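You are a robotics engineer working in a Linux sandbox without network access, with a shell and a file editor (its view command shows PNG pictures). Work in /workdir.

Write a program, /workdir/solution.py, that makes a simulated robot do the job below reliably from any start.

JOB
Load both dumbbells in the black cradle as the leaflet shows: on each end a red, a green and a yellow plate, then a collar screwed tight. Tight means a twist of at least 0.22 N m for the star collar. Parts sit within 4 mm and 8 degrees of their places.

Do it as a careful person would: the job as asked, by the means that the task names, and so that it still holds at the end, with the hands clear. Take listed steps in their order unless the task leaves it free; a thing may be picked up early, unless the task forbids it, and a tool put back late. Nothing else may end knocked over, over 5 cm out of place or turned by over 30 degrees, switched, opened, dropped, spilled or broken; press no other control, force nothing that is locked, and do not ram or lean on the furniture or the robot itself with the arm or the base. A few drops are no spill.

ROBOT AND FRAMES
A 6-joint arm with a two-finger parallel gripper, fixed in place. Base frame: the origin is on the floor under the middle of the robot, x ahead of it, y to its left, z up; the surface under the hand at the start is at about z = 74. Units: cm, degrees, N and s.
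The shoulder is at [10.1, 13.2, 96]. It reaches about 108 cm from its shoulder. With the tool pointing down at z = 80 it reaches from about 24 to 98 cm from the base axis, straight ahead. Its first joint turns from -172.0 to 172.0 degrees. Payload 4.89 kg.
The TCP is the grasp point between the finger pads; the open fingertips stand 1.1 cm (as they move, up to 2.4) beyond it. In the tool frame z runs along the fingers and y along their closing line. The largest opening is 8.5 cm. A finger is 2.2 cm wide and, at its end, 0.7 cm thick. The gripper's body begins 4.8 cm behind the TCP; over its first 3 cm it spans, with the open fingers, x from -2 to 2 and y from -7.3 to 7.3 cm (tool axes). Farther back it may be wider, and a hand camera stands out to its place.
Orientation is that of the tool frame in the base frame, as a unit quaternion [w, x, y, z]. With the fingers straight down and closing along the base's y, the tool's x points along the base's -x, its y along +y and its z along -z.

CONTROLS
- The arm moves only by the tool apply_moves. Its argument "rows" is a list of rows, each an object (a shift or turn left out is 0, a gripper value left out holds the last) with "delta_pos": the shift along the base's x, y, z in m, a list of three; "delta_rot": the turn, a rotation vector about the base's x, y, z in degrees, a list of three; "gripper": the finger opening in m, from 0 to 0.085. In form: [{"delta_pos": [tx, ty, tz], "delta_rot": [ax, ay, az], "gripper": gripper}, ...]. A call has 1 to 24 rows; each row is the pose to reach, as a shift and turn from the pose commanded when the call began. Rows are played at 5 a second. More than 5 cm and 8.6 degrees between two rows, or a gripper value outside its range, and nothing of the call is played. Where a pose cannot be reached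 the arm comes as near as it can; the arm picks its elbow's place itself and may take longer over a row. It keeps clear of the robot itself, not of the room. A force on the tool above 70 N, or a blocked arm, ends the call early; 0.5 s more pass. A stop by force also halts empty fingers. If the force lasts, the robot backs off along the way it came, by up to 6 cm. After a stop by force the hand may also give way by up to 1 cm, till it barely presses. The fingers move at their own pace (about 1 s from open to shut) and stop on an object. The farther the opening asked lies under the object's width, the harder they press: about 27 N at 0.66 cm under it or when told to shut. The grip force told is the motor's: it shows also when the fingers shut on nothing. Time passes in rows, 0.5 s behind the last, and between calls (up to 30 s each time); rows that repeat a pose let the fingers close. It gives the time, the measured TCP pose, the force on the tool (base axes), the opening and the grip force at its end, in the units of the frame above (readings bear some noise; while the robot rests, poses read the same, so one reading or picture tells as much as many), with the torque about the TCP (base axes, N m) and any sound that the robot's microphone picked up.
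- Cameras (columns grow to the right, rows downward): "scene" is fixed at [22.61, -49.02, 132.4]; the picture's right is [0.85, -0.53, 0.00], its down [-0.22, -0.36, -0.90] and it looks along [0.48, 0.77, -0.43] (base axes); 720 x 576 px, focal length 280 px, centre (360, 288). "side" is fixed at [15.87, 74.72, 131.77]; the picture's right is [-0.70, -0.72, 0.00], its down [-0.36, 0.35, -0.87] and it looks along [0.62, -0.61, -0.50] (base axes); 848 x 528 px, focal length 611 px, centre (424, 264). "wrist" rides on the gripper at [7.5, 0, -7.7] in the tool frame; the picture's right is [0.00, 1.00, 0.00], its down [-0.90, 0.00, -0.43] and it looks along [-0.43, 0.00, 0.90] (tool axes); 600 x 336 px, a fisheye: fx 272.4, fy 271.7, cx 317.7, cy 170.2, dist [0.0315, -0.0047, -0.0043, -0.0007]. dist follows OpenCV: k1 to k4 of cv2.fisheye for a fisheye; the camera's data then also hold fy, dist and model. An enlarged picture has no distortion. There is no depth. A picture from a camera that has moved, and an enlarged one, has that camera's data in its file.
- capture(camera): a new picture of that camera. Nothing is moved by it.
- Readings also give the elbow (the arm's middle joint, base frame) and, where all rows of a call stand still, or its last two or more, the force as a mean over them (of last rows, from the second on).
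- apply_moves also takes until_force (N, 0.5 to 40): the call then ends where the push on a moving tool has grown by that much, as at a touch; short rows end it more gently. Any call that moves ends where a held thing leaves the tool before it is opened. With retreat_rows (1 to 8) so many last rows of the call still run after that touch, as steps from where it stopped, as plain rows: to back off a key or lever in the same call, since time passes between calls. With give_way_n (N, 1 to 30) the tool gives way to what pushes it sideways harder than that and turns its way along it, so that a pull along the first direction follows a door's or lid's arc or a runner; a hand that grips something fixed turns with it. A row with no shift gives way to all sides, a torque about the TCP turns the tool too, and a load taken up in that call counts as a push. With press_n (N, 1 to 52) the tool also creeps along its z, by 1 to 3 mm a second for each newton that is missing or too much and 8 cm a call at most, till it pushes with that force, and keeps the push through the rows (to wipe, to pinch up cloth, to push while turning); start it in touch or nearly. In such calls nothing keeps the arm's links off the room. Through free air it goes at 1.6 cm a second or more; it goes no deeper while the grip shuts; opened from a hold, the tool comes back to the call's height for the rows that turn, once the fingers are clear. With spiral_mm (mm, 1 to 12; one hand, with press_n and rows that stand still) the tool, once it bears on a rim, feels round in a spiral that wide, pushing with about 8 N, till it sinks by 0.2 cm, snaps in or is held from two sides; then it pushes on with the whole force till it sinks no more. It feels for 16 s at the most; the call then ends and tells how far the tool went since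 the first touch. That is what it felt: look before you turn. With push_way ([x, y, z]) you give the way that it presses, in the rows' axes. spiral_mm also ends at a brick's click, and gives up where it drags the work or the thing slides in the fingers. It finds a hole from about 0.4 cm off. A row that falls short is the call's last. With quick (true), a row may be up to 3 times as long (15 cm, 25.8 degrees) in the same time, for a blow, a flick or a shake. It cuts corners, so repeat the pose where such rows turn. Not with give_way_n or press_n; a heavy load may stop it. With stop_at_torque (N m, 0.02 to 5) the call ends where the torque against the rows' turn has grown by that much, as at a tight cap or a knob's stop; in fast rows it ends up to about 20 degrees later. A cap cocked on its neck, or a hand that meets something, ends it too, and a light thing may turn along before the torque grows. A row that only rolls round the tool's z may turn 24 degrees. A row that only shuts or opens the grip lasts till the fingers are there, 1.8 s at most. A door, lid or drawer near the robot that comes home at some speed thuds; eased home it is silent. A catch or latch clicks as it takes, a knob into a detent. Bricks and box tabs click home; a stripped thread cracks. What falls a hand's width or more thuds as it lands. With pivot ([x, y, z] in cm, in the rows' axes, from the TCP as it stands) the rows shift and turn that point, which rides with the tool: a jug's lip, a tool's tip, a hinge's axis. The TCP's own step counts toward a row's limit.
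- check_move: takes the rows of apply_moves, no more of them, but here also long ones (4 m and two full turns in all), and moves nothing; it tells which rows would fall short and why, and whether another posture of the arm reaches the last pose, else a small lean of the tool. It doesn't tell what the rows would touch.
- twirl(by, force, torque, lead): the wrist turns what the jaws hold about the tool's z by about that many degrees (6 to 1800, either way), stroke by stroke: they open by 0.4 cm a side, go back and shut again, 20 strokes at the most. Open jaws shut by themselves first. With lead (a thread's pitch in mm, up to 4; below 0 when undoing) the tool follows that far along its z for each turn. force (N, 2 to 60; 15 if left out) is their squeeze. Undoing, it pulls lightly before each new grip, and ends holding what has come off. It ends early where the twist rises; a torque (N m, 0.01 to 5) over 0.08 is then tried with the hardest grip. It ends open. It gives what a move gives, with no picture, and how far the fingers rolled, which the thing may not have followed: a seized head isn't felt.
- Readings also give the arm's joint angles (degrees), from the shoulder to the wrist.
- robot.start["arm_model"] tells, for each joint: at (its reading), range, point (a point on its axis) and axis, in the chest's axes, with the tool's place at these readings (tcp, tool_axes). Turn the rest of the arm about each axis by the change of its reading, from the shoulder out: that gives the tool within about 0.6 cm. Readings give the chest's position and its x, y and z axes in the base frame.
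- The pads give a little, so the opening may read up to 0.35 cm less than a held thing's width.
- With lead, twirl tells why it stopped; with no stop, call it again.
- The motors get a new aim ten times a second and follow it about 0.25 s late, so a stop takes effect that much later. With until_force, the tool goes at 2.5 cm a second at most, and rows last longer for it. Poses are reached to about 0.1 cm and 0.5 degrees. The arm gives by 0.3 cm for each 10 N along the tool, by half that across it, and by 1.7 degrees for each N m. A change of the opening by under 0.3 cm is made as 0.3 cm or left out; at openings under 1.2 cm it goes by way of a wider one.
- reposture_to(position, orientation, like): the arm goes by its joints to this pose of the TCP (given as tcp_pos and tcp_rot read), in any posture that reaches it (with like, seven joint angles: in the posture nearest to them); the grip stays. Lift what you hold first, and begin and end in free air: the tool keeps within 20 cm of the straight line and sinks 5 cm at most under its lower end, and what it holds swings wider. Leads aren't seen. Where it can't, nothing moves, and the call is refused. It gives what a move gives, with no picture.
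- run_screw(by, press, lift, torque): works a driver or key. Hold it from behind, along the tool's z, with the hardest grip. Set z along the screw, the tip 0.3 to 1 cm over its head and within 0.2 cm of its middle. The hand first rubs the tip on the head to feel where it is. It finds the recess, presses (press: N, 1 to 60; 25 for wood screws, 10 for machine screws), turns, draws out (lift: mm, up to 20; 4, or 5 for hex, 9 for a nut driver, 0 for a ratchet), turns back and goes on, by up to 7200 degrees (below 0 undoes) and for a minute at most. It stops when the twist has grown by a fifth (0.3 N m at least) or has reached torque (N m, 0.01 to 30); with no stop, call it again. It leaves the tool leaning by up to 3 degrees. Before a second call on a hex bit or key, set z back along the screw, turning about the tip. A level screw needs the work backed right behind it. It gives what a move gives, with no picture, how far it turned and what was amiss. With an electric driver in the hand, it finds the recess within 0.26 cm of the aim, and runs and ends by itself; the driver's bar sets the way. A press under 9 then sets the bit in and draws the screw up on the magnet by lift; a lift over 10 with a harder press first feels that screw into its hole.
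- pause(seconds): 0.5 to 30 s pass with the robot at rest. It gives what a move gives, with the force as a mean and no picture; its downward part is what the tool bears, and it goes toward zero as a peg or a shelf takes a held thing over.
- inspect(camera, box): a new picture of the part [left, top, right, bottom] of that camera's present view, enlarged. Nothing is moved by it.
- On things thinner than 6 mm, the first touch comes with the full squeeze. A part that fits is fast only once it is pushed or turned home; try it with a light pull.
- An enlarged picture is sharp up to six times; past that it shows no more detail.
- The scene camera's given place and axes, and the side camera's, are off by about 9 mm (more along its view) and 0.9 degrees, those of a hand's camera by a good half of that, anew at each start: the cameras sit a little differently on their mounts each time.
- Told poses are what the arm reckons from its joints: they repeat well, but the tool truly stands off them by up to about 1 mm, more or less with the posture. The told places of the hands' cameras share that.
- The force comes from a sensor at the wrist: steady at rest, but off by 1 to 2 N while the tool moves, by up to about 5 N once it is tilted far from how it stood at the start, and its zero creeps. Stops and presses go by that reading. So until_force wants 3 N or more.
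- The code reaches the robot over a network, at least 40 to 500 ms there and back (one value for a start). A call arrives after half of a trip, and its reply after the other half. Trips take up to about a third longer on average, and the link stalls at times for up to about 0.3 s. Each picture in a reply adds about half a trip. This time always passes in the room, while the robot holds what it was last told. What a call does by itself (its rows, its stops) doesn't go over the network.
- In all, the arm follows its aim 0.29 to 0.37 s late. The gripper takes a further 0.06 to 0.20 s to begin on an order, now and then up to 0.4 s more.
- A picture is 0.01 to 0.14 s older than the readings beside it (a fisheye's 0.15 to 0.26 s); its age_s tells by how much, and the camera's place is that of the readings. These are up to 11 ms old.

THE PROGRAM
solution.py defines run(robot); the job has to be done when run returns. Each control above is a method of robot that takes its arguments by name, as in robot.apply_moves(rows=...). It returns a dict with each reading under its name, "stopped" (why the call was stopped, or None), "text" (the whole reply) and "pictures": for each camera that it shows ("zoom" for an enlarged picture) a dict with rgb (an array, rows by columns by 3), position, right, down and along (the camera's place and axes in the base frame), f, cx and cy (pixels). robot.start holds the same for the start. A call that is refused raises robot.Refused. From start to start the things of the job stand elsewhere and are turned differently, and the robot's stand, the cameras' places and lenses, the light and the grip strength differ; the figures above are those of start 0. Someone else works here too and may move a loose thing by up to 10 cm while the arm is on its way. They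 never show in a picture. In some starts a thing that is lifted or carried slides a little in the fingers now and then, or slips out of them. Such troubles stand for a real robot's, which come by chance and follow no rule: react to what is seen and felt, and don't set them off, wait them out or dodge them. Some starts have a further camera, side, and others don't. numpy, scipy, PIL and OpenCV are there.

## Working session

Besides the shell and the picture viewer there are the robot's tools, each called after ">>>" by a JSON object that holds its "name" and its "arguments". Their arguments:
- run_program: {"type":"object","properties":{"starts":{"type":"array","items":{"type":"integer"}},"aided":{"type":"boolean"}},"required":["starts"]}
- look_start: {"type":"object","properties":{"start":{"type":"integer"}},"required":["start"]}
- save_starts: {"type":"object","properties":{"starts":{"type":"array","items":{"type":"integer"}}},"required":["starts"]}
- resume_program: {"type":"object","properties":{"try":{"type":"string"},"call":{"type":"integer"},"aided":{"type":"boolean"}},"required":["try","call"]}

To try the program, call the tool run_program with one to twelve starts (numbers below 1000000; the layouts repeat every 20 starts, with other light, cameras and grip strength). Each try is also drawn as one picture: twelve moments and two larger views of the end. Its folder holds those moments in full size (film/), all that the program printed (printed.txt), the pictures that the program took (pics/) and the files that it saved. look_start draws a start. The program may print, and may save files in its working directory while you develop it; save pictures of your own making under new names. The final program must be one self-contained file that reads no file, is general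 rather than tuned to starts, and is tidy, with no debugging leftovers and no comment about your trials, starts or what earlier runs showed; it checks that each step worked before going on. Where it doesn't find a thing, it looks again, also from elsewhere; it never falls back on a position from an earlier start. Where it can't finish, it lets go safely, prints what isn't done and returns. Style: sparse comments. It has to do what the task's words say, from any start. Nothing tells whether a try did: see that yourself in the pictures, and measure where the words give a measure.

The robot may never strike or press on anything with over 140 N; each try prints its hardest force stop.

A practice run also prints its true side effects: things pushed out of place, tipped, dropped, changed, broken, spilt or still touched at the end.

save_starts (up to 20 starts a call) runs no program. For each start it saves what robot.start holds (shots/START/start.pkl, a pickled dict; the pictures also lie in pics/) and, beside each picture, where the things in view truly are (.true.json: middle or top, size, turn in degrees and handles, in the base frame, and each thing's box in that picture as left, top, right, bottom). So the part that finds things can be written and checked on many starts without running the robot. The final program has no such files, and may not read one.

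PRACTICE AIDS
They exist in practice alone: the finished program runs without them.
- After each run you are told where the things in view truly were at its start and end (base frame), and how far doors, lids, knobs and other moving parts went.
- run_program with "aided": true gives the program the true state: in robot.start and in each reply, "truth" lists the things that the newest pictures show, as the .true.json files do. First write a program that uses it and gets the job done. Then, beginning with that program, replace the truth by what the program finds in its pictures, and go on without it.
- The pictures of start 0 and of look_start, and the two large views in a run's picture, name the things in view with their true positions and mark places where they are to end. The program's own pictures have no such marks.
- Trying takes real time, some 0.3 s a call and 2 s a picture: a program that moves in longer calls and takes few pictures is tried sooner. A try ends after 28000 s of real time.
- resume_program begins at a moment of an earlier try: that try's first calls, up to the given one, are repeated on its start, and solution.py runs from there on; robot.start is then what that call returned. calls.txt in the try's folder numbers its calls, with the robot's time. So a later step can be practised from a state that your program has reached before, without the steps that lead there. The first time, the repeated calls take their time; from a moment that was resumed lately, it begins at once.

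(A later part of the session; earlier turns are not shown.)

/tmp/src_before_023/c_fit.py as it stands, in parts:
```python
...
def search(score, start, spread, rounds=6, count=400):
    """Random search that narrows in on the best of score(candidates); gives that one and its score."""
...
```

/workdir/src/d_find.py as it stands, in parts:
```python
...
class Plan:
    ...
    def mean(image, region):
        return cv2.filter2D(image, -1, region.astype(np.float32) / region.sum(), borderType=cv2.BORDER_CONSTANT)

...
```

>>> {"name": "run_program", "arguments": {"starts": [40,41,42,43,45,47,48,49,53,56,58,59]}}

```text
start 40: the program ran to its end; ended at 2318 s after 1001 calls; force stops 0; side effects: none; picture: runs/027_start40/film.png
truly, at the start (base frame, cm): dumbbell bar middle [60.5, 36.4, 76.1], turned -173.0 degrees; large red plate middle [86.5, 44.1, 80.3], turned 0.0 degrees; medium green plate middle [86.5, 48.5, 79.6], turned 0.0 degrees; small yellow plate middle [86.5, 39.7, 78.6], turned 0.0 degrees; large red plate middle [86.5, 26.5, 80.3], turned 0.0 degrees; medium green plate middle [86.5, 35.3, 79.6], turned 0.0 degrees; small yellow plate middle [86.5, 30.9, 78.6], turned 0.0 degrees; dumbbell bar middle [70.7, -17.1, 76.1], turned 81.0 degrees; large red plate middle [86.5, -21.3, 80.3], turned 0.0 degrees; medium green plate middle [86.5, -16.9, 79.6], turned 0.0 degrees; small yellow plate middle [86.5, -12.5, 78.6], turned 0.0 degrees; large red plate middle [86.5, -25.7, 80.3], turned 0.0 degrees; medium green plate middle [86.5, -30.1, 79.6], turned 0.0 degrees; small yellow plate middle [86.5, -34.5, 78.6], turned 0.0 degrees; star collar middle [92.3, -1.7, 74.9], turned 178.0 degrees; star collar middle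 [67.2, 16.0, 74.9], turned 65.0 degrees
truly, at the end (base frame, cm): dumbbell bar middle [72.0, 6.8, 84.5], turned 180.0 degrees; large red plate middle [71.9, 14.3, 84.5], turned 180.0 degrees; medium green plate middle [71.9, 15.7, 84.5], turned 180.0 degrees; small yellow plate middle [71.9, 16.9, 84.5], turned 180.0 degrees; large red plate middle [85.9, 14.4, 84.4], turned 0.0 degrees; medium green plate middle [85.9, 15.7, 84.4], turned 0.0 degrees; small yellow plate middle [86.0, 16.9, 84.4], turned 0.0 degrees; dumbbell bar middle [86.0, 6.9, 84.5], turned 0.0 degrees; large red plate middle [85.9, -0.6, 84.5], turned 0.0 degrees; medium green plate middle [85.9, -1.9, 84.5], turned 0.0 degrees; small yellow plate middle [85.9, -3.1, 84.5], turned 0.0 degrees; large red plate middle [71.9, -0.7, 84.5], turned 180.0 degrees; medium green plate middle [71.9, -2.0, 84.5], turned 180.0 degrees; small yellow plate middle [71.9, -3.2, 84.5], turned -180.0 degrees; star collar middle [72.0, -4.7, 84.5], turned 0.0 degrees; star collar middle [72.0, 18.3, 84.5], turned 0.0 degrees
Both dumbbells are loaded and their collars are tight.

start 41: the program ran to its end; ended at 2242 s after 899 calls; force stops 0; side effects: none; picture: runs/027_start41/film.png
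truly, at the start (base frame, cm): dumbbell bar middle [57.3, 17.6, 76.1], turned -177.0 degrees; large red plate middle [81.5, 29.1, 80.3], turned 0.0 degrees; medium green plate middle [81.5, 33.5, 79.6], turned 0.0 degrees; small yellow plate middle [81.5, 24.7, 78.6], turned 0.0 degrees; large red plate middle [81.5, 11.5, 80.3], turned 0.0 degrees; medium green plate middle [81.5, 20.3, 79.6], turned 0.0 degrees; small yellow plate middle [81.5, 15.9, 78.6], turned 0.0 degrees; dumbbell bar middle [68.3, -31.6, 76.1], turned 100.0 degrees; large red plate middle [81.5, -36.3, 80.3], turned 0.0 degrees; medium green plate middle [81.5, -31.9, 79.6], turned 0.0 degrees; small yellow plate middle [81.5, -27.5, 78.6], turned 0.0 degrees; large red plate middle [81.5, -40.7, 80.3], turned 0.0 degrees; medium green plate middle [81.5, -45.1, 79.6], turned 0.0 degrees; small yellow plate middle [81.5, -49.5, 78.6], turned 0.0 degrees; star collar middle [56.3, -7.7, 74.9], turned 145.0 degrees; star collar middle [76.9, 5.0, 74.9], turned -80.0 degrees
truly, at the end (base frame, cm): dumbbell bar middle [81.0, -8.2, 84.5], turned 0.0 degrees; large red plate middle [66.9, -0.6, 84.5], turned 180.0 degrees; medium green plate middle [66.9, 0.8, 84.5], turned 180.0 degrees; small yellow plate middle [66.9, 2.0, 84.5], turned 180.0 degrees; large red plate middle [81.0, -0.7, 84.4], turned 0.0 degrees; medium green plate middle [81.0, 0.7, 84.4], turned 0.0 degrees; small yellow plate middle [81.0, 1.9, 84.4], turned 0.0 degrees; dumbbell bar middle [67.0, -8.1, 84.5], turned -180.0 degrees; large red plate middle [80.9, -15.7, 84.5], turned 0.0 degrees; medium green plate middle [80.9, -17.0, 84.5], turned 0.0 degrees; small yellow plate middle [80.9, -18.2, 84.5], turned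 0.0 degrees; large red plate middle [67.0, -15.6, 84.5], turned -180.0 degrees; medium green plate middle [67.0, -16.9, 84.5], turned -180.0 degrees; small yellow plate middle [67.0, -18.1, 84.5], turned -180.0 degrees; star collar middle [67.0, 3.4, 84.5], turned 0.0 degrees; star collar middle [67.0, -19.6, 84.5], turned 0.0 degrees
Both dumbbells are loaded and their collars are tight.

start 42: the program ran to its end; ended at 2455 s after 979 calls; force stops 0; side effects: none; picture: runs/027_start42/film.png
truly, at the start (base frame, cm): dumbbell bar middle [51.6, 11.1, 76.1], turned 170.0 degrees; large red plate middle [76.5, 29.1, 80.3], turned 0.0 degrees; medium green plate middle [76.5, 33.5, 79.6], turned 0.0 degrees; small yellow plate middle [76.5, 24.7, 78.6], turned 0.0 degrees; large red plate middle [76.5, 11.5, 80.3], turned 0.0 degrees; medium green plate middle [76.5, 20.3, 79.6], turned 0.0 degrees; small yellow plate middle [76.5, 15.9, 78.6], turned 0.0 degrees; dumbbell bar middle [54.5, -40.5, 76.1], turned 98.0 degrees; large red plate middle [76.5, -36.3, 80.3], turned 0.0 degrees; medium green plate middle [76.5, -31.9, 79.6], turned 0.0 degrees; small yellow plate middle [76.5, -27.5, 78.6], turned 0.0 degrees; large red plate middle [76.5, -40.7, 80.3], turned 0.0 degrees; medium green plate middle [76.5, -45.1, 79.6], turned 0.0 degrees; small yellow plate middle [76.5, -49.5, 78.6], turned 0.0 degrees; star collar middle [80.8, -18.8, 74.9], turned 83.0 degrees; star collar middle [66.1, 5.9, 74.9], turned 104.0 degrees
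truly, at the end (base frame, cm): dumbbell bar middle [76.0, -8.3, 84.5], turned 0.0 degrees; large red plate middle [62.0, -0.7, 84.5], turned 0.0 degrees; medium green plate middle [62.0, 0.7, 84.5], turned 0.0 degrees; small yellow plate middle [62.0, 1.9, 84.5], turned 0.0 degrees; large red plate middle [76.0, -0.8, 84.4], turned 0.0 degrees; medium green plate middle [76.0, 0.6, 84.4], turned 0.0 degrees; small yellow plate middle [76.0, 1.8, 84.4], turned 0.0 degrees; dumbbell bar middle [62.0, -8.2, 84.5], turned 0.0 degrees; large red plate middle [76.0, -15.8, 84.4], turned 0.0 degrees; medium green plate middle [76.0, -17.1, 84.4], turned 0.0 degrees; small yellow plate middle [76.0, -18.3, 84.4], turned 0.0 degrees; large red plate middle [62.0, -15.7, 84.4], turned 0.0 degrees; medium green plate middle [62.0, -17.0, 84.4], turned 0.0 degrees; small yellow plate middle [62.0, -18.2, 84.4], turned 0.0 degrees; star collar middle [76.0, 3.2, 84.5], turned 0.0 degrees; star collar middle [76.0, -19.8, 84.5], turned 0.0 degrees
Both dumbbells are loaded and their collars are tight.

start 43: the program ran to its end; ended at 1957 s after 874 calls; force stops 0; side effects: none; picture: runs/027_start43/film.png
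truly, at the start (base frame, cm): dumbbell bar middle [57.7, 27.5, 76.1], turned -177.0 degrees; large red plate middle [76.5, 34.1, 80.3], turned 0.0 degrees; medium green plate middle [76.5, 38.5, 79.6], turned 0.0 degrees; small yellow plate middle [76.5, 29.7, 78.6], turned 0.0 degrees; large red plate middle [76.5, 16.5, 80.3], turned 0.0 degrees; medium green plate middle [76.5, 25.3, 79.6], turned 0.0 degrees; small yellow plate middle [76.5, 20.9, 78.6], turned 0.0 degrees; dumbbell bar middle [55.4, -34.8, 76.1], turned 113.0 degrees; large red plate middle [76.5, -31.3, 80.3], turned 0.0 degrees; medium green plate middle [76.5, -26.9, 79.6], turned 0.0 degrees; small yellow plate middle [76.5, -22.5, 78.6], turned 0.0 degrees; large red plate middle [76.5, -35.7, 80.3], turned 0.0 degrees; medium green plate middle [76.5, -40.1, 79.6], turned 0.0 degrees; small yellow plate middle [76.5, -44.5, 78.6], turned 0.0 degrees; star collar middle [76.0, -14.8, 74.9], turned -154.0 degrees; star collar middle [65.7, 31.3, 74.9], turned 15.0 degrees
truly, at the end (base frame, cm): dumbbell bar middle [76.0, -3.3, 84.5], turned 180.0 degrees; large red plate middle [62.0, 4.2, 84.4], turned 0.0 degrees; medium green plate middle [62.0, 5.6, 84.4], turned 180.0 degrees; small yellow plate middle [62.0, 6.8, 84.4], turned 180.0 degrees; large red plate middle [76.0, 4.2, 84.4], turned 180.0 degrees; medium green plate middle [76.0, 5.6, 84.4], turned 180.0 degrees; small yellow plate middle [76.0, 6.8, 84.4], turned 180.0 degrees; dumbbell bar middle [62.0, -3.3, 84.5], turned 0.0 degrees; large red plate middle [76.0, -10.8, 84.4], turned 180.0 degrees; medium green plate middle [75.9, -12.1, 84.4], turned 180.0 degrees; small yellow plate middle [76.0, -13.3, 84.4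], turned -180.0 degrees; large red plate middle [62.0, -10.8, 84.4], turned 0.0 degrees; medium green plate middle [62.0, -12.1, 84.4], turned 0.0 degrees; small yellow plate middle [62.0, -13.3, 84.4], turned 180.0 degrees; star collar middle [76.0, -14.8, 84.5], turned 0.0 degrees; star collar middle [76.0, 8.2, 84.5], turned 180.0 degrees
Both dumbbells are loaded and their collars are tight.

start 45: the program ran to its end; ended at 1770 s after 784 calls; force stops 0; side effects: none; picture: runs/027_start45/film.png
truly, at the start (base frame, cm): dumbbell bar middle [62.5, 31.8, 76.1], turned -176.0 degrees; large red plate middle [81.5, 39.1, 80.3], turned 0.0 degrees; medium green plate middle [81.5, 43.5, 79.6], turned 0.0 degrees; small yellow plate middle [81.5, 34.7, 78.6], turned 0.0 degrees; large red plate middle [81.5, 21.5, 80.3], turned 0.0 degrees; medium green plate middle [81.5, 30.3, 79.6], turned 0.0 degrees; small yellow plate middle [81.5, 25.9, 78.6], turned 0.0 degrees; dumbbell bar middle [54.9, -25.4, 76.1], turned 92.0 degrees; large red plate middle [81.5, -26.3, 80.3], turned 0.0 degrees; medium green plate middle [81.5, -21.9, 79.6], turned 0.0 degrees; small yellow plate middle [81.5, -17.5, 78.6], turned 0.0 degrees; large red plate middle [81.5, -30.7, 80.3], turned 0.0 degrees; medium green plate middle [81.5, -35.1, 79.6], turned 0.0 degrees; small yellow plate middle [81.5, -39.5, 78.6], turned 0.0 degrees; star collar middle [62.7, -11.4, 74.9], turned 175.0 degrees; star collar middle [71.0, 20.9, 74.9], turned -86.0 degrees
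truly, at the end (base frame, cm): dumbbell bar middle [81.0, 1.8, 84.5], turned 180.0 degrees; large red plate middle [66.9, 9.7, 84.5], turned -180.0 degrees; medium green plate middle [66.9, 11.0, 84.5], turned -180.0 degrees; small yellow plate middle [66.9, 12.2, 84.5], turned 180.0 degrees; large red plate middle [80.9, 9.3, 84.4], turned 180.0 degrees; medium green plate middle [80.9, 10.7, 84.4], turned 180.0 degrees; small yellow plate middle [81.0, 11.9, 84.4], turned 180.0 degrees; dumbbell bar middle [67.0, 2.2, 84.5], turned 180.0 degrees; large red plate middle [80.9, -5.7, 84.5], turned 180.0 degrees; medium green plate middle [80.9, -7.0, 84.5], turned 180.0 degrees; small yellow plate middle [80.9, -8.2, 84.5], turned 180.0 degrees; large red plate middle [66.9, -5.3, 84.5], turned 180.0 degrees; medium green plate middle [66.9, -6.7, 84.5], turned 180.0 degrees; small yellow plate middle [66.9, -7.9, 84.5], turned -180.0 degrees; star collar middle [67.0, -9.3, 84.5], turned 0.0 degrees; star collar middle [81.0, 13.3, 84.5], turned 0.0 degrees
Both dumbbells are loaded and their collars are tight.

start 47: the program ran to its end; ended at 2196 s after 1075 calls; force stops 0; side effects: none; picture: runs/027_start47/film.png
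truly, at the start (base frame, cm): dumbbell bar middle [65.6, 14.2, 76.1], turned 159.0 degrees; large red plate middle [86.5, 29.1, 80.3], turned 0.0 degrees; medium green plate middle [86.5, 33.5, 79.6], turned 0.0 degrees; small yellow plate middle [86.5, 24.7, 78.6], turned 0.0 degrees; large red plate middle [86.5, 11.5, 80.3], turned 0.0 degrees; medium green plate middle [86.5, 20.3, 79.6], turned 0.0 degrees; small yellow plate middle [86.5, 15.9, 78.6], turned 0.0 degrees; dumbbell bar middle [65.2, -35.7, 76.1], turned 88.0 degrees; large red plate middle [86.5, -36.3, 80.3], turned 0.0 degrees; medium green plate middle [86.5, -31.9, 79.6], turned 0.0 degrees; small yellow plate middle [86.5, -27.5, 78.6], turned 0.0 degrees; large red plate middle [86.5, -40.7, 80.3], turned 0.0 degrees; medium green plate middle [86.5, -45.1, 79.6], turned 0.0 degrees; small yellow plate middle [86.5, -49.5, 78.6], turned 0.0 degrees; star collar middle [59.4, -12.2, 74.9], turned -30.0 degrees; star collar middle [84.3, 4.9, 74.9], turned 163.0 degrees
truly, at the end (base frame, cm): dumbbell bar middle [72.0, -8.2, 84.5], turned 180.0 degrees; large red plate middle [71.9, -0.7, 84.5], turned 180.0 degrees; medium green plate middle [71.9, 0.7, 84.5], turned 180.0 degrees; small yellow plate middle [71.9, 1.9, 84.5], turned 180.0 degrees; large red plate middle [85.9, -0.7, 84.5], turned 180.0 degrees; medium green plate middle [85.9, 0.7, 84.5], turned 180.0 degrees; small yellow plate middle [85.9, 1.9, 84.5], turned 180.0 degrees; dumbbell bar middle [86.0, -8.2, 84.5], turned 180.0 degrees; large red plate middle [85.9, -15.7, 84.5], turned 180.0 degrees; medium green plate middle [85.9, -17.0, 84.5], turned 180.0 degrees; small yellow plate middle [85.9, -18.2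, 84.5], turned 180.0 degrees; large red plate middle [71.9, -15.7, 84.5], turned 180.0 degrees; medium green plate middle [71.9, -17.0, 84.5], turned 180.0 degrees; small yellow plate middle [71.9, -18.2, 84.5], turned -180.0 degrees; star collar middle [86.0, -19.7, 84.5], turned -180.0 degrees; star collar middle [72.0, 3.3, 84.5], turned 0.0 degrees
Both dumbbells are loaded and their collars are tight.

start 48: the program ran to its end; ended at 2219 s after 1002 calls; force stops 0; side effects: none; picture: runs/027_start48/film.png
truly, at the start (base frame, cm): dumbbell bar middle [71.5, 22.5, 76.1], turned -165.0 degrees; large red plate middle [86.5, 29.1, 80.3], turned 0.0 degrees; medium green plate middle [86.5, 33.5, 79.6], turned 0.0 degrees; small yellow plate middle [86.5, 24.7, 78.6], turned 0.0 degrees; large red plate middle [86.5, 11.5, 80.3], turned 0.0 degrees; medium green plate middle [86.5, 20.3, 79.6], turned 0.0 degrees; small yellow plate middle [86.5, 15.9, 78.6], turned 0.0 degrees; dumbbell bar middle [63.6, -30.7, 76.1], turned 101.0 degrees; large red plate middle [86.5, -36.3, 80.3], turned 0.0 degrees; medium green plate middle [86.5, -31.9, 79.6], turned 0.0 degrees; small yellow plate middle [86.5, -27.5, 78.6], turned 0.0 degrees; large red plate middle [86.5, -40.7, 80.3], turned 0.0 degrees; medium green plate middle [86.5, -45.1, 79.6], turned 0.0 degrees; small yellow plate middle [86.5, -49.5, 78.6], turned 0.0 degrees; star collar middle [74.5, -21.0, 74.9], turned 33.0 degrees; star collar middle [57.8, -0.3, 74.9], turned -39.0 degrees
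truly, at the end (base frame, cm): dumbbell bar middle [86.0, -8.2, 84.5], turned -180.0 degrees; large red plate middle [72.0, -0.5, 84.4], turned -180.0 degrees; medium green plate middle [72.0, 0.9, 84.4], turned -180.0 degrees; small yellow plate middle [72.0, 2.1, 84.4], turned 180.0 degrees; large red plate middle [86.0, -0.7, 84.6], turned 180.0 degrees; medium green plate middle [85.9, 0.6, 84.5], turned 180.0 degrees; small yellow plate middle [85.9, 1.8, 84.5], turned 180.0 degrees; dumbbell bar middle [72.0, -8.0, 84.5], turned -180.0 degrees; large red plate middle [85.9, -15.7, 84.5], turned -180.0 degrees; medium green plate middle [85.9, -17.1, 84.5], turned -180.0 degrees; small yellow plate middle [85.9, -18.2, 84.5], turned -180.0 degrees; large red plate middle [71.9, -15.5, 84.4], turned -180.0 degrees; medium green plate middle [71.9, -16.8, 84.4], turned -180.0 degrees; small yellow plate middle [71.9, -18.0, 84.4], turned -180.0 degrees; star collar middle [86.0, 3.3, 84.5], turned 0.0 degrees; star collar middle [72.0, -19.5, 84.5], turned 0.0 degrees
Both dumbbells are loaded and their collars are tight.

start 49: the program ran to its end; ended at 2481 s after 1127 calls; force stops 0; side effects: none; picture: runs/027_start49/film.png
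truly, at the start (base frame, cm): dumbbell bar middle [67.1, 33.1, 76.1], turned 176.0 degrees; large red plate middle [91.5, 44.1, 80.3], turned 0.0 degrees; medium green plate middle [91.5, 48.5, 79.6], turned 0.0 degrees; small yellow plate middle [91.5, 39.7, 78.6], turned 0.0 degrees; large red plate middle [91.5, 26.5, 80.3], turned 0.0 degrees; medium green plate middle [91.5, 35.3, 79.6], turned 0.0 degrees; small yellow plate middle [91.5, 30.9, 78.6], turned 0.0 degrees; dumbbell bar middle [74.3, -16.3, 76.1], turned 72.0 degrees; large red plate middle [91.5, -21.3, 80.3], turned 0.0 degrees; medium green plate middle [91.5, -16.9, 79.6], turned 0.0 degrees; small yellow plate middle [91.5, -12.5, 78.6], turned 0.0 degrees; large red plate middle [91.5, -25.7, 80.3], turned 0.0 degrees; medium green plate middle [91.5, -30.1, 79.6], turned 0.0 degrees; small yellow plate middle [91.5, -34.5, 78.6], turned 0.0 degrees; star collar middle [102.3, -3.9, 74.9], turned -83.0 degrees; star collar middle [82.9, 18.3, 74.9], turned -177.0 degrees
truly, at the end (base frame, cm): dumbbell bar middle [77.0, 6.9, 84.5], turned 0.0 degrees; large red plate middle [76.9, 14.4, 84.4], turned 0.0 degrees; medium green plate middle [77.0, 15.7, 84.4], turned 180.0 degrees; small yellow plate middle [77.0, 16.9, 84.4], turned 180.0 degrees; large red plate middle [91.0, 14.2, 84.5], turned 0.0 degrees; medium green plate middle [91.0, 15.6, 84.5], turned 0.0 degrees; small yellow plate middle [91.0, 16.8, 84.5], turned 0.0 degrees; dumbbell bar middle [91.0, 6.7, 84.5], turned 0.0 degrees; large red plate middle [91.0, -0.8, 84.4], turned 0.0 degrees; medium green plate middle [91.0, -2.1, 84.4], turned 0.0 degrees; small yellow plate middle [91.0, -3.3, 84.4], turned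 0.0 degrees; large red plate middle [76.9, -0.6, 84.5], turned 180.0 degrees; medium green plate middle [76.9, -2.0, 84.5], turned 180.0 degrees; small yellow plate middle [76.9, -3.2, 84.5], turned 180.0 degrees; star collar middle [91.0, 18.2, 84.5], turned -180.0 degrees; star collar middle [77.0, -4.6, 84.5], turned -180.0 degrees
Both dumbbells are loaded and their collars are tight.

start 53: the program ran to its end; ended at 2175 s after 823 calls; force stops 0; side effects: none; picture: runs/027_start53/film.png
truly, at the start (base frame, cm): dumbbell bar middle [60.2, 19.5, 76.1], turned -168.0 degrees; large red plate middle [81.5, 29.1, 80.3], turned 0.0 degrees; medium green plate middle [81.5, 33.5, 79.6], turned 0.0 degrees; small yellow plate middle [81.5, 24.7, 78.6], turned 0.0 degrees; large red plate middle [81.5, 11.5, 80.3], turned 0.0 degrees; medium green plate middle [81.5, 20.3, 79.6], turned 0.0 degrees; small yellow plate middle [81.5, 15.9, 78.6], turned 0.0 degrees; dumbbell bar middle [59.1, -37.8, 76.1], turned 96.0 degrees; large red plate middle [81.5, -36.3, 80.3], turned 0.0 degrees; medium green plate middle [81.5, -31.9, 79.6], turned 0.0 degrees; small yellow plate middle [81.5, -27.5, 78.6], turned 0.0 degrees; large red plate middle [81.5, -40.7, 80.3], turned 0.0 degrees; medium green plate middle [81.5, -45.1, 79.6], turned 0.0 degrees; small yellow plate middle [81.5, -49.5, 78.6], turned 0.0 degrees; star collar middle [56.7, -16.2, 74.9], turned 74.0 degrees; star collar middle [56.5, -1.2, 74.9], turned 136.0 degrees
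truly, at the end (base frame, cm): dumbbell bar middle [81.0, -7.9, 84.5], turned 180.0 degrees; large red plate middle [67.0, -0.6, 84.5], turned 180.0 degrees; medium green plate middle [67.0, 0.8, 84.6], turned 180.0 degrees; small yellow plate middle [67.0, -18.1, 84.5], turned 180.0 degrees; large red plate middle [80.9, -0.4, 84.5], turned -180.0 degrees; medium green plate middle [80.9, 1.0, 84.5], turned -180.0 degrees; small yellow plate middle [81.0, -17.9, 84.6], turned -180.0 degrees; dumbbell bar middle [67.0, -8.1, 84.5], turned -180.0 degrees; large red plate middle [81.0, -15.4, 84.6], turned -180.0 degrees; medium green plate middle [81.0, -16.7, 84.6], turned -180.0 degrees; small yellow plate middle [80.9, 2.1, 84.5], turned -180.0 degrees; large red plate middle [67.0, -15.6, 84.5], turned 180.0 degrees; medium green plate middle [67.0, -16.9, 84.5], turned 180.0 degrees; small yellow plate middle [67.0, 2.0, 84.5], turned 180.0 degrees; star collar middle [67.0, -19.6, 84.5], turned -180.0 degrees; star collar middle [67.0, 3.4, 84.5], turned 0.0 degrees
Both dumbbells are loaded and their collars are tight.

start 56: the program ran to its end; ended at 2383 s after 976 calls; force stops 0; side effects: none; picture: runs/027_start56/film.png
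truly, at the start (base frame, cm): dumbbell bar middle [57.4, 13.9, 76.1], turned -168.0 degrees; large red plate middle [81.5, 24.1, 80.3], turned 0.0 degrees; medium green plate middle [81.5, 28.5, 79.6], turned 0.0 degrees; small yellow plate middle [81.5, 19.7, 78.6], turned 0.0 degrees; large red plate middle [81.5, 6.5, 80.3], turned 0.0 degrees; medium green plate middle [81.5, 15.3, 79.6], turned 0.0 degrees; small yellow plate middle [81.5, 10.9, 78.6], turned 0.0 degrees; dumbbell bar middle [56.7, -42.5, 76.1], turned 85.0 degrees; large red plate middle [81.5, -41.3, 80.3], turned 0.0 degrees; medium green plate middle [81.5, -36.9, 79.6], turned 0.0 degrees; small yellow plate middle [81.5, -32.5, 78.6], turned 0.0 degrees; large red plate middle [81.5, -45.7, 80.3], turned 0.0 degrees; medium green plate middle [81.5, -50.1, 79.6], turned 0.0 degrees; small yellow plate middle [81.5, -54.5, 78.6], turned 0.0 degrees; star collar middle [68.1, -31.4, 74.9], turned 34.0 degrees; star collar middle [84.5, -0.8, 74.9], turned 72.0 degrees
truly, at the end (base frame, cm): dumbbell bar middle [81.0, -13.1, 84.5], turned -180.0 degrees; large red plate middle [66.9, -5.2, 84.5], turned 180.0 degrees; medium green plate middle [66.9, -3.9, 84.5], turned 180.0 degrees; small yellow plate middle [66.9, -2.7, 84.5], turned 180.0 degrees; large red plate middle [80.9, -5.6, 84.5], turned 180.0 degrees; medium green plate middle [80.9, -4.2, 84.5], turned 180.0 degrees; small yellow plate middle [80.9, -3.0, 84.5], turned 180.0 degrees; dumbbell bar middle [67.0, -12.7, 84.5], turned 180.0 degrees; large red plate middle [80.9, -20.6, 84.5], turned -180.0 degrees; medium green plate middle [80.9, -21.9, 84.5], turned -180.0 degrees; small yellow plate middle [80.9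, -23.1, 84.5], turned -180.0 degrees; large red plate middle [66.9, -20.2, 84.5], turned -180.0 degrees; medium green plate middle [66.9, -21.6, 84.5], turned -180.0 degrees; small yellow plate middle [66.9, -22.8, 84.5], turned -180.0 degrees; star collar middle [81.0, -1.6, 84.5], turned 180.0 degrees; star collar middle [67.0, -24.2, 84.5], turned -180.0 degrees
Both dumbbells are loaded and their collars are tight.

start 58: the program ran to its end; ended at 2330 s after 1178 calls; force stops 0; side effects: none; picture: runs/027_start58/film.png
truly, at the start (base frame, cm): dumbbell bar middle [65.1, 27.9, 76.1], turned 173.0 degrees; large red plate middle [86.5, 39.1, 80.3], turned 0.0 degrees; medium green plate middle [86.5, 43.5, 79.6], turned 0.0 degrees; small yellow plate middle [86.5, 34.7, 78.6], turned 0.0 degrees; large red plate middle [86.5, 21.5, 80.3], turned 0.0 degrees; medium green plate middle [86.5, 30.3, 79.6], turned 0.0 degrees; small yellow plate middle [86.5, 25.9, 78.6], turned 0.0 degrees; dumbbell bar middle [60.3, -27.8, 76.1], turned 96.0 degrees; large red plate middle [86.5, -26.3, 80.3], turned 0.0 degrees; medium green plate middle [86.5, -21.9, 79.6], turned 0.0 degrees; small yellow plate middle [86.5, -17.5, 78.6], turned 0.0 degrees; large red plate middle [86.5, -30.7, 80.3], turned 0.0 degrees; medium green plate middle [86.5, -35.1, 79.6], turned 0.0 degrees; small yellow plate middle [86.5, -39.5, 78.6], turned 0.0 degrees; star collar middle [75.8, -18.4, 74.9], turned -11.0 degrees; star collar middle [83.0, 14.5, 74.9], turned -151.0 degrees
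truly, at the end (base frame, cm): dumbbell bar middle [72.0, 1.9, 84.5], turned 180.0 degrees; large red plate middle [72.0, 9.4, 84.4], turned 180.0 degrees; medium green plate middle [71.9, 10.7, 84.4], turned 180.0 degrees; small yellow plate middle [72.0, 11.9, 84.4], turned 180.0 degrees; large red plate middle [86.0, 9.3, 84.4], turned 0.0 degrees; medium green plate middle [86.0, 10.6, 84.4], turned 0.0 degrees; small yellow plate middle [86.0, 11.8, 84.4], turned 0.0 degrees; dumbbell bar middle [86.0, 1.8, 84.5], turned 0.0 degrees; large red plate middle [86.0, -5.7, 84.4], turned 0.0 degrees; medium green plate middle [86.0, -7.1, 84.4], turned 0.0 degrees; small yellow plate middle [86.0, -8.3, 84.4], turned 0.0 degrees; large red plate middle [71.9, -5.6, 84.4], turned 180.0 degrees; medium green plate middle [71.9, -6.9, 84.5], turned 179.0 degrees; small yellow plate middle [71.9, -8.1, 84.4], turned 180.0 degrees; star collar middle [86.0, -9.7, 84.5], turned -180.0 degrees; star collar middle [72.0, -9.6, 84.5], turned 0.0 degrees
Both dumbbells are loaded and their collars are tight.

start 59: the program ran to its end; ended at 2200 s after 1074 calls; force stops 0; side effects: none; picture: runs/027_start59/film.png
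truly, at the start (base frame, cm): dumbbell bar middle [66.3, 35.6, 76.1], turned 179.0 degrees; large red plate middle [86.5, 44.1, 80.3], turned 0.0 degrees; medium green plate middle [86.5, 48.5, 79.6], turned 0.0 degrees; small yellow plate middle [86.5, 39.7, 78.6], turned 0.0 degrees; large red plate middle [86.5, 26.5, 80.3], turned 0.0 degrees; medium green plate middle [86.5, 35.3, 79.6], turned 0.0 degrees; small yellow plate middle [86.5, 30.9, 78.6], turned 0.0 degrees; dumbbell bar middle [63.4, -14.5, 76.1], turned 74.0 degrees; large red plate middle [86.5, -21.3, 80.3], turned 0.0 degrees; medium green plate middle [86.5, -16.9, 79.6], turned 0.0 degrees; small yellow plate middle [86.5, -12.5, 78.6], turned 0.0 degrees; large red plate middle [86.5, -25.7, 80.3], turned 0.0 degrees; medium green plate middle [86.5, -30.1, 79.6], turned 0.0 degrees; small yellow plate middle [86.5, -34.5, 78.6], turned 0.0 degrees; star collar middle [90.4, -5.8, 74.9], turned 49.0 degrees; star collar middle [60.8, 17.5, 74.9], turned -10.0 degrees
truly, at the end (base frame, cm): dumbbell bar middle [86.0, 6.8, 84.5], turned 180.0 degrees; large red plate middle [71.9, 14.3, 84.5], turned -180.0 degrees; medium green plate middle [71.9, 15.6, 84.5], turned -180.0 degrees; small yellow plate middle [71.9, 16.8, 84.5], turned -180.0 degrees; large red plate middle [85.9, 14.3, 84.5], turned 180.0 degrees; medium green plate middle [85.9, 15.7, 84.5], turned 180.0 degrees; small yellow plate middle [85.9, 16.9, 84.5], turned 180.0 degrees; dumbbell bar middle [72.0, 6.8, 84.5], turned -180.0 degrees; large red plate middle [85.9, -0.7, 84.5], turned 180.0 degrees; medium green plate middle [85.9, -2.0, 84.5], turned 180.0 degrees; small yellow plate middle [85.9, -3.2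, 84.5], turned 180.0 degrees; large red plate middle [71.9, -0.7, 84.5], turned -180.0 degrees; medium green plate middle [71.9, -2.1, 84.5], turned -180.0 degrees; small yellow plate middle [71.9, -3.3, 84.5], turned -180.0 degrees; star collar middle [86.0, -4.7, 84.5], turned 0.0 degrees; star collar middle [86.0, 18.3, 84.5], turned 180.0 degrees
Both dumbbells are loaded and their collars are tight.
```

```bash
cd /workdir; for d in runs/027_start*; do echo "== $d"; grep "TROUBLE\|examined\|drag\|wall " $d/log.txt | cut -c1-110; grep "wrench\|length\|collar gap" $d/log.txt | python3 -c "
import sys,re,numpy as np
o=[];w=[]
for l in sys.stdin:
    if 'wrench' in l: w+=list(map(float,re.search(r'\[(.*?)\]',l)[1].split()))
    elif 'gap' in l:
        o.append('n%d last4 %.2f gap %s'%(len(w),np.mean(w[-4:]) if w else -1,l.split()[-1])); w=[]
    else: o.append('L'+l.split()[-1])
print('  ',' | '.join(o))"; done
```

```text
== runs/027_start40
  52   87.8 TROUBLE stopped in row 5: the held thing left the tool; the commanded pose is now the measured one
   n12 last4 0.39 gap -0.02 | n8 last4 0.42 gap -0.01 | n32 last4 0.37 gap -0.06 | n16 last4 0.41 gap -0.02 | L21.24 | L21.21
== runs/027_start41
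 181  297.2 TROUBLE a bar has been moved
   n8 last4 0.43 gap -0.05 | n8 last4 0.41 gap -0.09 | n8 last4 0.36 gap 0.02 | n8 last4 0.43 gap 0.04 | L21.19 | L21.23
== runs/027_start42
   n8 last4 0.38 gap 0.08 | n8 last4 0.34 gap 0.07 | n8 last4 0.37 gap -0.10 | n8 last4 0.33 gap -0.10 | L21.23 | L21.23
== runs/027_start43
   n8 last4 0.35 gap 0.02 | n8 last4 0.31 gap -0.01 | n8 last4 0.36 gap -0.05 | n16 last4 0.41 gap -0.03 | L21.26 | L21.24
== runs/027_start45
   n8 last4 0.34 gap -0.05 | n8 last4 0.37 gap -0.08 | n8 last4 0.33 gap 0.06 | n8 last4 0.37 gap 0.04 | L21.24 | L21.21
== runs/027_start47
  36   56.1 drag [5.30 12.92 0.90] [-9.66 2.59 0.00] (-154.38 [0.17 0.70 -0.00])
  51   93.9    shot 17 survey/drag_out
  53   97.2    shot 18 survey/drag_out
  55  100.2    shot 19 survey/drag_out
  57  103.5    shot 20 survey/drag_out
 339  486.3 TROUBLE stopped in row 6: the held thing left the tool; the commanded pose is now the measured one
 469  749.3 TROUBLE stopped in row 5: the held thing left the tool; the commanded pose is now the measured one
   n16 last4 0.41 gap -0.08 | n24 last4 0.34 gap -0.08 | n8 last4 0.39 gap 0.04 | n8 last4 0.39 gap -0.00 | L21.18 | L21.18
== runs/027_start48
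 363  634.1 TROUBLE stopped in row 6: the held thing left the tool; the commanded pose is now the measured one
   n8 last4 0.42 gap -0.12 | n16 last4 0.37 gap -0.06 | n16 last4 0.39 gap 0.03 | n8 last4 0.42 gap 0.04 | L21.29 | L21.40
== runs/027_start49
 711 1422.8 TROUBLE the collar does not come tight
   n50 last4 0.07 gap -0.06 | n30 last4 0.31 gap 0.01 | n8 last4 0.34 gap -0.04 | n8 last4 0.34 gap 0.01 | n8 last4 0.41 gap -0.00 | L21.23 | L21.24
== runs/027_start53
  32   76.7 examined yellow [7.46 -19.45 4.75] [-0.01 1.00 0.03] 0.75
  38   91.2 examined yellow [7.48 -41.48 4.69] [0.01 1.00 -0.02] 0.74
   n8 last4 0.34 gap -0.12 | n8 last4 0.40 gap -0.12 | n8 last4 0.36 gap 0.09 | n8 last4 0.40 gap 0.09 | L21.22 | L21.24
== runs/027_start56
 190  302.4 TROUBLE a bar has been moved
 214  363.7 TROUBLE stopped in row 6: the held thing left the tool; the commanded pose is now the measured one
 440  897.4 TROUBLE stopped in row 6: the held thing left the tool; the commanded pose is now the measured one
   n8 last4 0.32 gap -0.09 | n16 last4 0.35 gap -0.12 | n8 last4 0.41 gap 0.07 | n8 last4 0.39 gap 0.05 | L21.23 | L21.22
== runs/027_start58
  57   76.1 TROUBLE stopped in row 5: the held thing left the tool; the commanded pose is now the measured one
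 256  265.1 TROUBLE stopped in row 6: the held thing left the tool; the commanded pose is now the measured one
 474  641.2 TROUBLE stopped in row 5: the held thing left the tool; the commanded pose is now the measured one
 545  785.5 TROUBLE stopped in row 8: the held thing left the tool; the commanded pose is now the measured one
   n7 last4 0.35 gap -0.01 | n16 last4 0.33 gap -0.01 | n8 last4 0.40 gap -0.01 | n8 last4 0.39 gap -0.05 | L21.20 | L21.20
== runs/027_start59
 132  152.6 TROUBLE a bar has been moved
 219  317.7 TROUBLE stopped in row 6: the held thing left the tool; the commanded pose is now the measured one
 279  433.1 TROUBLE stopped in row 6: the held thing left the tool; the commanded pose is now the measured one
 441  752.0 TROUBLE stopped in row 5: the held thing left the tool; the commanded pose is now the measured one
 496  855.0 TROUBLE stopped in row 5: the held thing left the tool; the commanded pose is now the measured one
   n24 last4 0.35 gap -0.16 | n24 last4 0.40 gap -0.20 | n8 last4 0.36 gap 0.12 | n16 last4 0.34 gap 0.10 | L21.21 | L21.26
```

View /workdir/runs/027_start56/film.png

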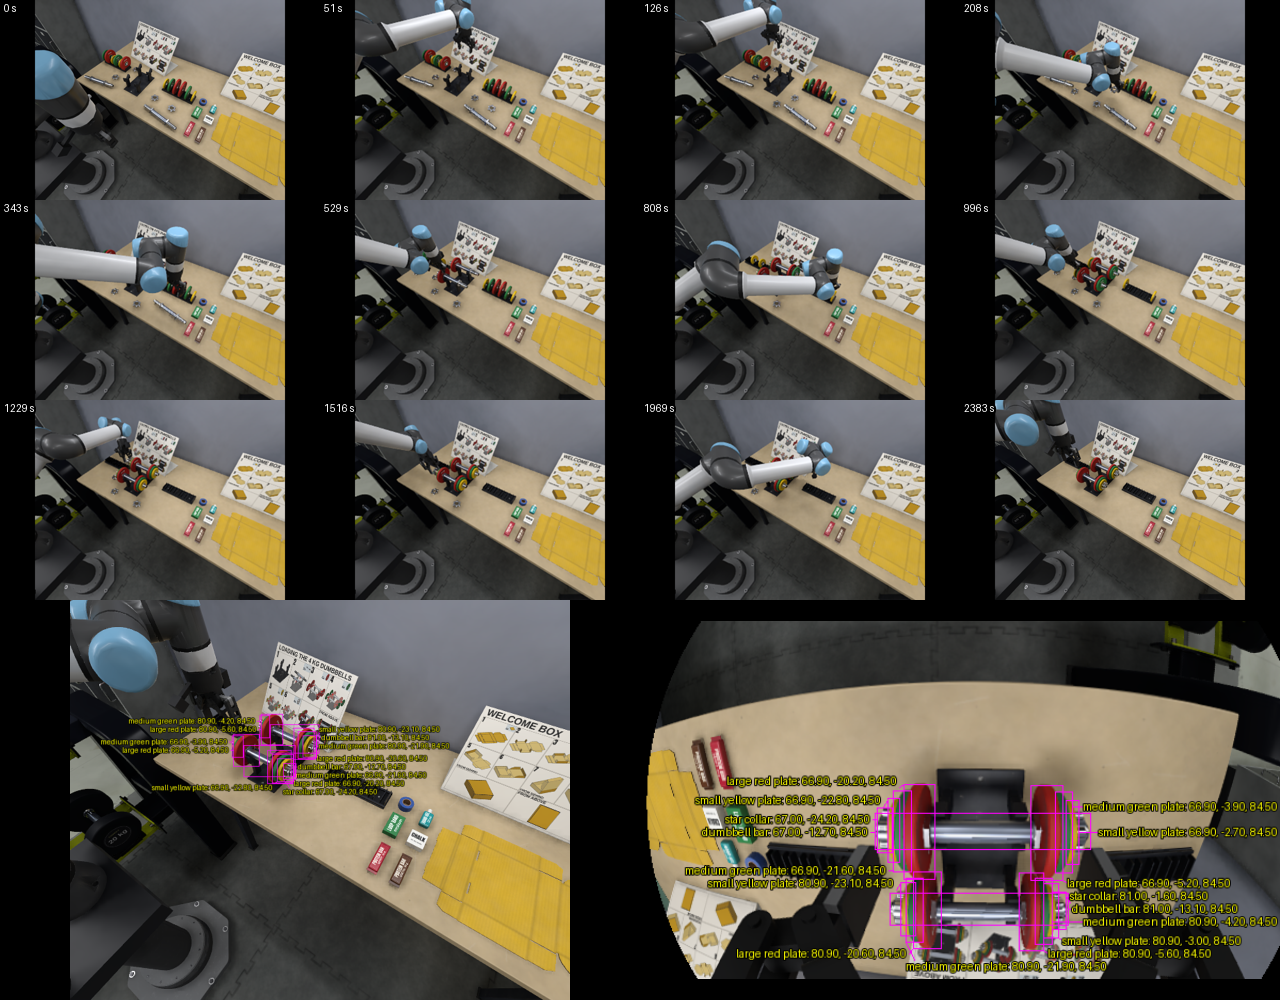

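```bash
cd /workdir; grep -v "shot\|cradled\| stack\|stray?\|stock\|racks" runs/027_start49/log.txt | awk '$1>=520 && $1<=860' | cut -c1-150 | head -70; grep "wrench" runs/027_start40/log.txt | cut -c1-120
```

```text
 520  968.8 feel_in [0.00 0.00 0.00] 1.22 0.80 [3.80 4.78 -0.03]
 521  971.1 started 12.94 [6.98 0.00 10.45] 5.00 37.50 [1.43 -0.88 0.60]
 522  972.6 pull 0.30 1.84
 523  974.0 pull 0.45 4.54
 527  984.9 stroke 12.99 0.02
 529  992.3 stroke 12.94 0.00
 531  999.6 stroke 12.89 0.05
 533 1006.4 stroke 12.83 -0.01
 535 1013.7 stroke 12.78 0.05
 537 1021.1 stroke 12.72 0.03
 539 1028.5 stroke 12.67 0.02
 541 1035.7 stroke 12.62 0.03
 543 1043.0 stroke 12.56 0.03
 545 1050.0 stroke 12.51 0.03
 547 1056.9 stroke 12.45 0.01
 549 1064.2 stroke 12.40 0.00
 551 1071.6 stroke 12.34 0.01
 553 1078.8 stroke 12.29 0.05
 555 1086.4 stroke 12.24 0.04
 557 1093.6 stroke 12.18 0.02
 559 1100.9 stroke 12.13 0.03
 561 1107.8 stroke 12.07 0.00
 563 1115.2 stroke 12.02 0.01
 565 1122.5 stroke 11.97 0.04
 567 1129.7 stroke 11.91 0.05
 569 1136.8 stroke 11.86 0.05
 571 1144.3 stroke 11.80 0.02
 573 1151.2 stroke 11.75 0.04
 575 1158.4 stroke 11.69 0.02
 577 1165.5 stroke 11.64 0.02
 579 1172.5 stroke 11.59 0.07
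 581 1179.6 stroke 11.53 0.07
 583 1186.9 stroke 11.48 0.02
 585 1193.7 stroke 11.42 -0.08
 587 1201.4 stroke 11.37 0.01
 589 1208.8 stroke 11.32 0.01
 591 1216.2 stroke 11.26 0.02
 602 1233.5 wrench 11.31 [0.02 0.03 0.07 0.08 -0.02] 5.76
 614 1253.5 wrench 11.31 [0.05 0.05 -0.01 0.05 0.17] 5.12
 626 1274.2 wrench 11.31 [0.37 0.19 0.19 0.09 -0.27] 5.16
 638 1294.3 wrench 11.31 [0.29 0.30 0.36 0.32 0.24] 5.76
 650 1315.1 wrench 11.31 [0.29 0.27 0.16 0.41 0.33] 5.12
 662 1337.0 wrench 11.31 [0.27 0.10 -0.11 0.01 0.01] 5.16
 674 1358.1 wrench 11.31 [0.33 0.19 0.21 -0.15 -0.04] 5.36
 686 1377.9 wrench 11.31 [0.26 0.27 0.30 0.27 0.26] 5.72
 698 1398.5 wrench 11.31 [-0.04 0.25 0.28 0.24 0.35] 5.16
 710 1419.9 wrench 11.31 [0.16 -0.01 -0.15 0.19 0.25] 5.20
 711 1422.8 TROUBLE the collar does not come tight
 726 1449.7 STEP resume_collar ((7.00 1))
 733 1469.8 touched (7.00 1) 11.00 12.15 [1.61 1.55 1.15]
 734 1471.7 collar gap -0.06
 741 1485.3 pull 0.30 4.53
 754 1507.6 wrench 11.30 [0.08 0.17 0.36 0.13 -0.18] 5.24
 766 1527.7 wrench 11.30 [0.05 0.24 0.23 0.28 0.11] 5.60
 778 1548.2 wrench 11.30 [0.37 0.26 0.16 0.31 0.28] 5.60
 790 1569.4 wrench 11.30 [-0.07 -0.42 0.11 0.30 0.20] 5.12
 802 1590.2 wrench 11.30 [0.37 0.25 0.25 0.19 -0.13] 5.56
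 814 1610.7 wrench 11.30 [0.16 0.32 0.29 0.29 0.36] 5.68
 824 1635.0 touched (7.00 1) 10.93 12.14 [1.41 1.96 1.15]
 825 1636.9 collar gap 0.01
 825 1636.9 STEP mount_collar ((-7.00 1))
 830 1646.4 collar ((0.73 [-15.14 -14.94 0.90] -3.56) (0.71 [-22.10 -22.48 0.90] 10.88) (0.78 [-17.19 7.33 0.90] 9.52))
 831 1646.4 grasp [-17.73 6.88 2.31] (-140.48 [0.00 0.96 -0.00]) [0.00 0.00 9.00] 7.00
 835 1657.5 collar again [-17.19 7.33 0.90] [-17.25 7.39 0.90] 1.30 0.84
 838 1664.6 take 5.76 [0.22 -0.31 0.39]
 845 1681.4 collar in hand -0.13 0.60 6 0.61
 853 1697.9 feel_in [0.00 0.00 0.00] 1.28 0.80 [6.39 5.24 -0.10]
 854 1701.2 started 12.89 [-7.04 0.00 10.52] -10 65 [1.69 -1.14 1.17]
 855 1702.7 pull 0.30 3.14
 856 1704.1 pull 0.45 5.93
 603 1288.5 wrench 11.57 [-0.14 -0.03 -0.04 0.30 0.13 0.26] 5.17
 617 1313.5 wrench 11.57 [0.25 0.36 0.35 0.40 0.43 0.36] 5.58
 721 1607.7 wrench 11.33 [0.04 0.11 0.01 0.37 0.50 0.42 0.50 0.27] 5.13
 812 1869.0 wrench 11.82 [0.03 0.11 0.04 0.02 0.01 0.29 0.13 0.16] 5.13
 830 1900.2 wrench 11.82 [0.05 0.18 0.15 -0.08 -0.01 0.06 -0.05 0.17] 5.17
 848 1931.8 wrench 11.82 [0.04 -0.05 0.38 0.35 0.25 0.37 0.33 0.27] 5.13
 866 1963.1 wrench 11.82 [0.31 0.30 0.35 0.36 0.31 0.37 0.34 0.47] 5.13
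 962 2239.7 wrench 11.79 [-0.06 0.01 0.47 0.20 0.45 0.17 0.43 0.04] 5.17
 980 2270.8 wrench 11.79 [0.35 0.21 0.38 0.32 0.41 0.37 0.53 0.32] 5.17
```

```bash
cd /workdir; ls runs/027_start58 | grep -v shot_ ; sed -n 55,59p runs/027_start58/calls.txt | cut -c1-300; grep -c "left the tool" runs/027_start58/calls.txt; grep -h "!!" runs/027_start*/log.txt | grep -v "left the tool" | cut -c1-160 | head; grep -h "sound: [^N]" runs/027_start*/log.txt | head
```

```text
calls.txt
film
film.png
log.txt
pics
printed.txt
replies.txt
solution.py
start.pkl
55 72.1 s apply_moves
56 74.5 s apply_moves
57 76.1 s apply_moves
58 78.1 s apply_moves
59 79.3 s apply_moves
0
```

```bash
cd /workdir; for s in 40 58 56 59; do echo == $s; grep -v "shot\|cradled\| stack\|stray?\|racks" runs/027_start$s/log.txt | grep -B4 -A3 "TROUBLE stopped" | grep "STEP\|TROUBLE\|take\|stock" | cut -c1-190; done
```

```text
== 40
  51   85.9 take 5.75 [1.93 1.10 1.14]
  52   87.8 TROUBLE stopped in row 5: the held thing left the tool; the commanded pose is now the measured one
  67  117.4 stock ((0.96 [-8.25 -23.75 2.10] -10.00) (0.84 [-18.50 29.50 2.10] 6.00)) ((0.81 [-11.90 10.01 0.90] 3.46) (0.72 [-7.97 31.85 0.90] 11.91) (0.61 [-18.64 -33.02 0.90] 25.02) (0.55
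  77  117.4 STEP bring_out_collar (3)
== 58
  56   74.5 take 5.81 [-0.19 0.09 0.98]
  57   76.1 TROUBLE stopped in row 5: the held thing left the tool; the commanded pose is now the measured one
  72  100.4 stock ((0.89 [-18.75 -30.50 2.10] 2.00) (0.87 [-13.75 26.50 2.10] -10.00)) ((0.83 [-3.30 27.09 0.90] 4.67) (0.81 [-3.28 -20.33 0.90] -11.21) (0.80 [-15.54 -9.31 0.90] 1.40) (0.61
  87  100.4 STEP bring_out_collar (3)
 255  263.2 take 5.21 [0.05 0.13 0.18]
 256  265.1 TROUBLE stopped in row 6: the held thing left the tool; the commanded pose is now the measured one
 271  288.9 stock ((0.90 [-18.75 -30.75 2.10] 2.00) (0.87 [-13.50 26.50 2.10] -10.00)) ((0.84 [-3.72 26.87 0.90] 4.31) (0.81 [-12.06 -18.23 0.90] 0.06) (0.80 [-9.95 -28.07 0.90] 1.02) (0.67 
 284  288.9 STEP bring_out_collar (1)
 473  639.5 take 1.32 [-0.70 1.19 -0.53]
 474  641.2 TROUBLE stopped in row 5: the held thing left the tool; the commanded pose is now the measured one
 489  664.3 stock () ((0.84 [-3.75 26.86 0.90] 4.59) (0.81 [-9.92 -28.05 0.90] 0.68) (0.81 [-16.86 -10.18 0.90] -0.11) (0.68 [-17.08 8.85 0.90] 1.83))
 489  664.3 STEP load_plate (green (-7.00 1))
 544  783.3 take 1.32 [-0.63 1.39 -1.05]
 545  785.5 TROUBLE stopped in row 8: the held thing left the tool; the commanded pose is now the measured one
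 559  808.5 stock () ((0.84 [-3.72 26.89 0.90] 4.29) (0.82 [-16.88 -10.18 0.90] -0.10) (0.80 [-9.92 -28.06 0.90] 0.83) (0.68 [-17.06 8.82 0.90] 2.31))
 559  808.5 STEP load_plate (green (-7.00 -1))
== 56
 213  361.7 take 2.75 [-1.19 0.30 0.42]
 214  363.7 TROUBLE stopped in row 6: the held thing left the tool; the commanded pose is now the measured one
 227  389.6 stock ((0.88 [-7.50 -33.25 2.10] -6.00)) ((0.80 [-16.95 -10.99 0.90] 30.19) (0.79 [-5.58 20.16 0.90] 12.39) (0.70 [-17.02 9.98 0.90] -28.24) (0.60 [-10.08 37.00 0.90] -27.58))
 227  389.6 STEP lay_bar (-7.00)
 439  895.5 take 1.09 [0.07 0.19 -0.01]
 440  897.4 TROUBLE stopped in row 6: the held thing left the tool; the commanded pose is now the measured one
 455  924.2 stock () ((0.80 [-5.61 20.16 0.90] 10.89) (0.79 [-16.96 -11.01 0.90] 29.20) (0.71 [-16.96 9.98 0.90] -30.33) (0.60 [-10.04 36.93 0.90] -25.66))
 455  924.2 STEP load_plate (yellow (7.00 1))
== 59
 218  316.0 take 1.40 [-0.37 0.51 0.33]
 219  317.7 TROUBLE stopped in row 6: the held thing left the tool; the commanded pose is now the measured one
 233  339.0 stock () ((0.83 [-11.91 -37.98 0.90] -0.80) (0.79 [-17.84 0.05 0.90] -0.06) (0.79 [-2.74 -17.31 0.90] 22.82) (0.71 [-18.27 10.38 0.90] -10.05))
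 233  339.0 STEP load_plate (red (-7.00 1))
 278  431.4 take 1.40 [-0.52 0.09 0.85]
 279  433.1 TROUBLE stopped in row 6: the held thing left the tool; the commanded pose is now the measured one
 293  455.3 stock () ((0.83 [-11.92 -37.98 0.90] -0.47) (0.80 [-2.73 -17.33 0.90] 23.02) (0.78 [-17.87 0.04 0.90] 0.14) (0.71 [-18.29 10.43 0.90] -10.62))
 293  455.3 STEP load_plate (red (-7.00 -1))
 440  750.5 take 1.12 [-0.65 0.66 0.70]
 441  752.0 TROUBLE stopped in row 5: the held thing left the tool; the commanded pose is now the measured one
 456  774.0 stock () ((0.82 [-11.91 -38.00 0.90] 0.12) (0.81 [-2.74 -17.34 0.90] 23.06) (0.78 [-17.88 0.04 0.90] -0.41) (0.73 [-18.25 10.38 0.90] -10.33))
 456  774.0 STEP load_plate (yellow (-7.00 1))
 495  853.5 take 1.07 [-0.69 -0.09 0.70]
 496  855.0 TROUBLE stopped in row 5: the held thing left the tool; the commanded pose is now the measured one
 511  877.2 stock () ((0.83 [-11.96 -38.00 0.90] -0.24) (0.79 [-2.73 -17.31 0.90] 22.92) (0.78 [-17.86 0.07 0.90] -0.11) (0.69 [-18.32 10.46 0.90] -11.06))
 511  877.2 STEP load_plate (yellow (7.00 -1))
```

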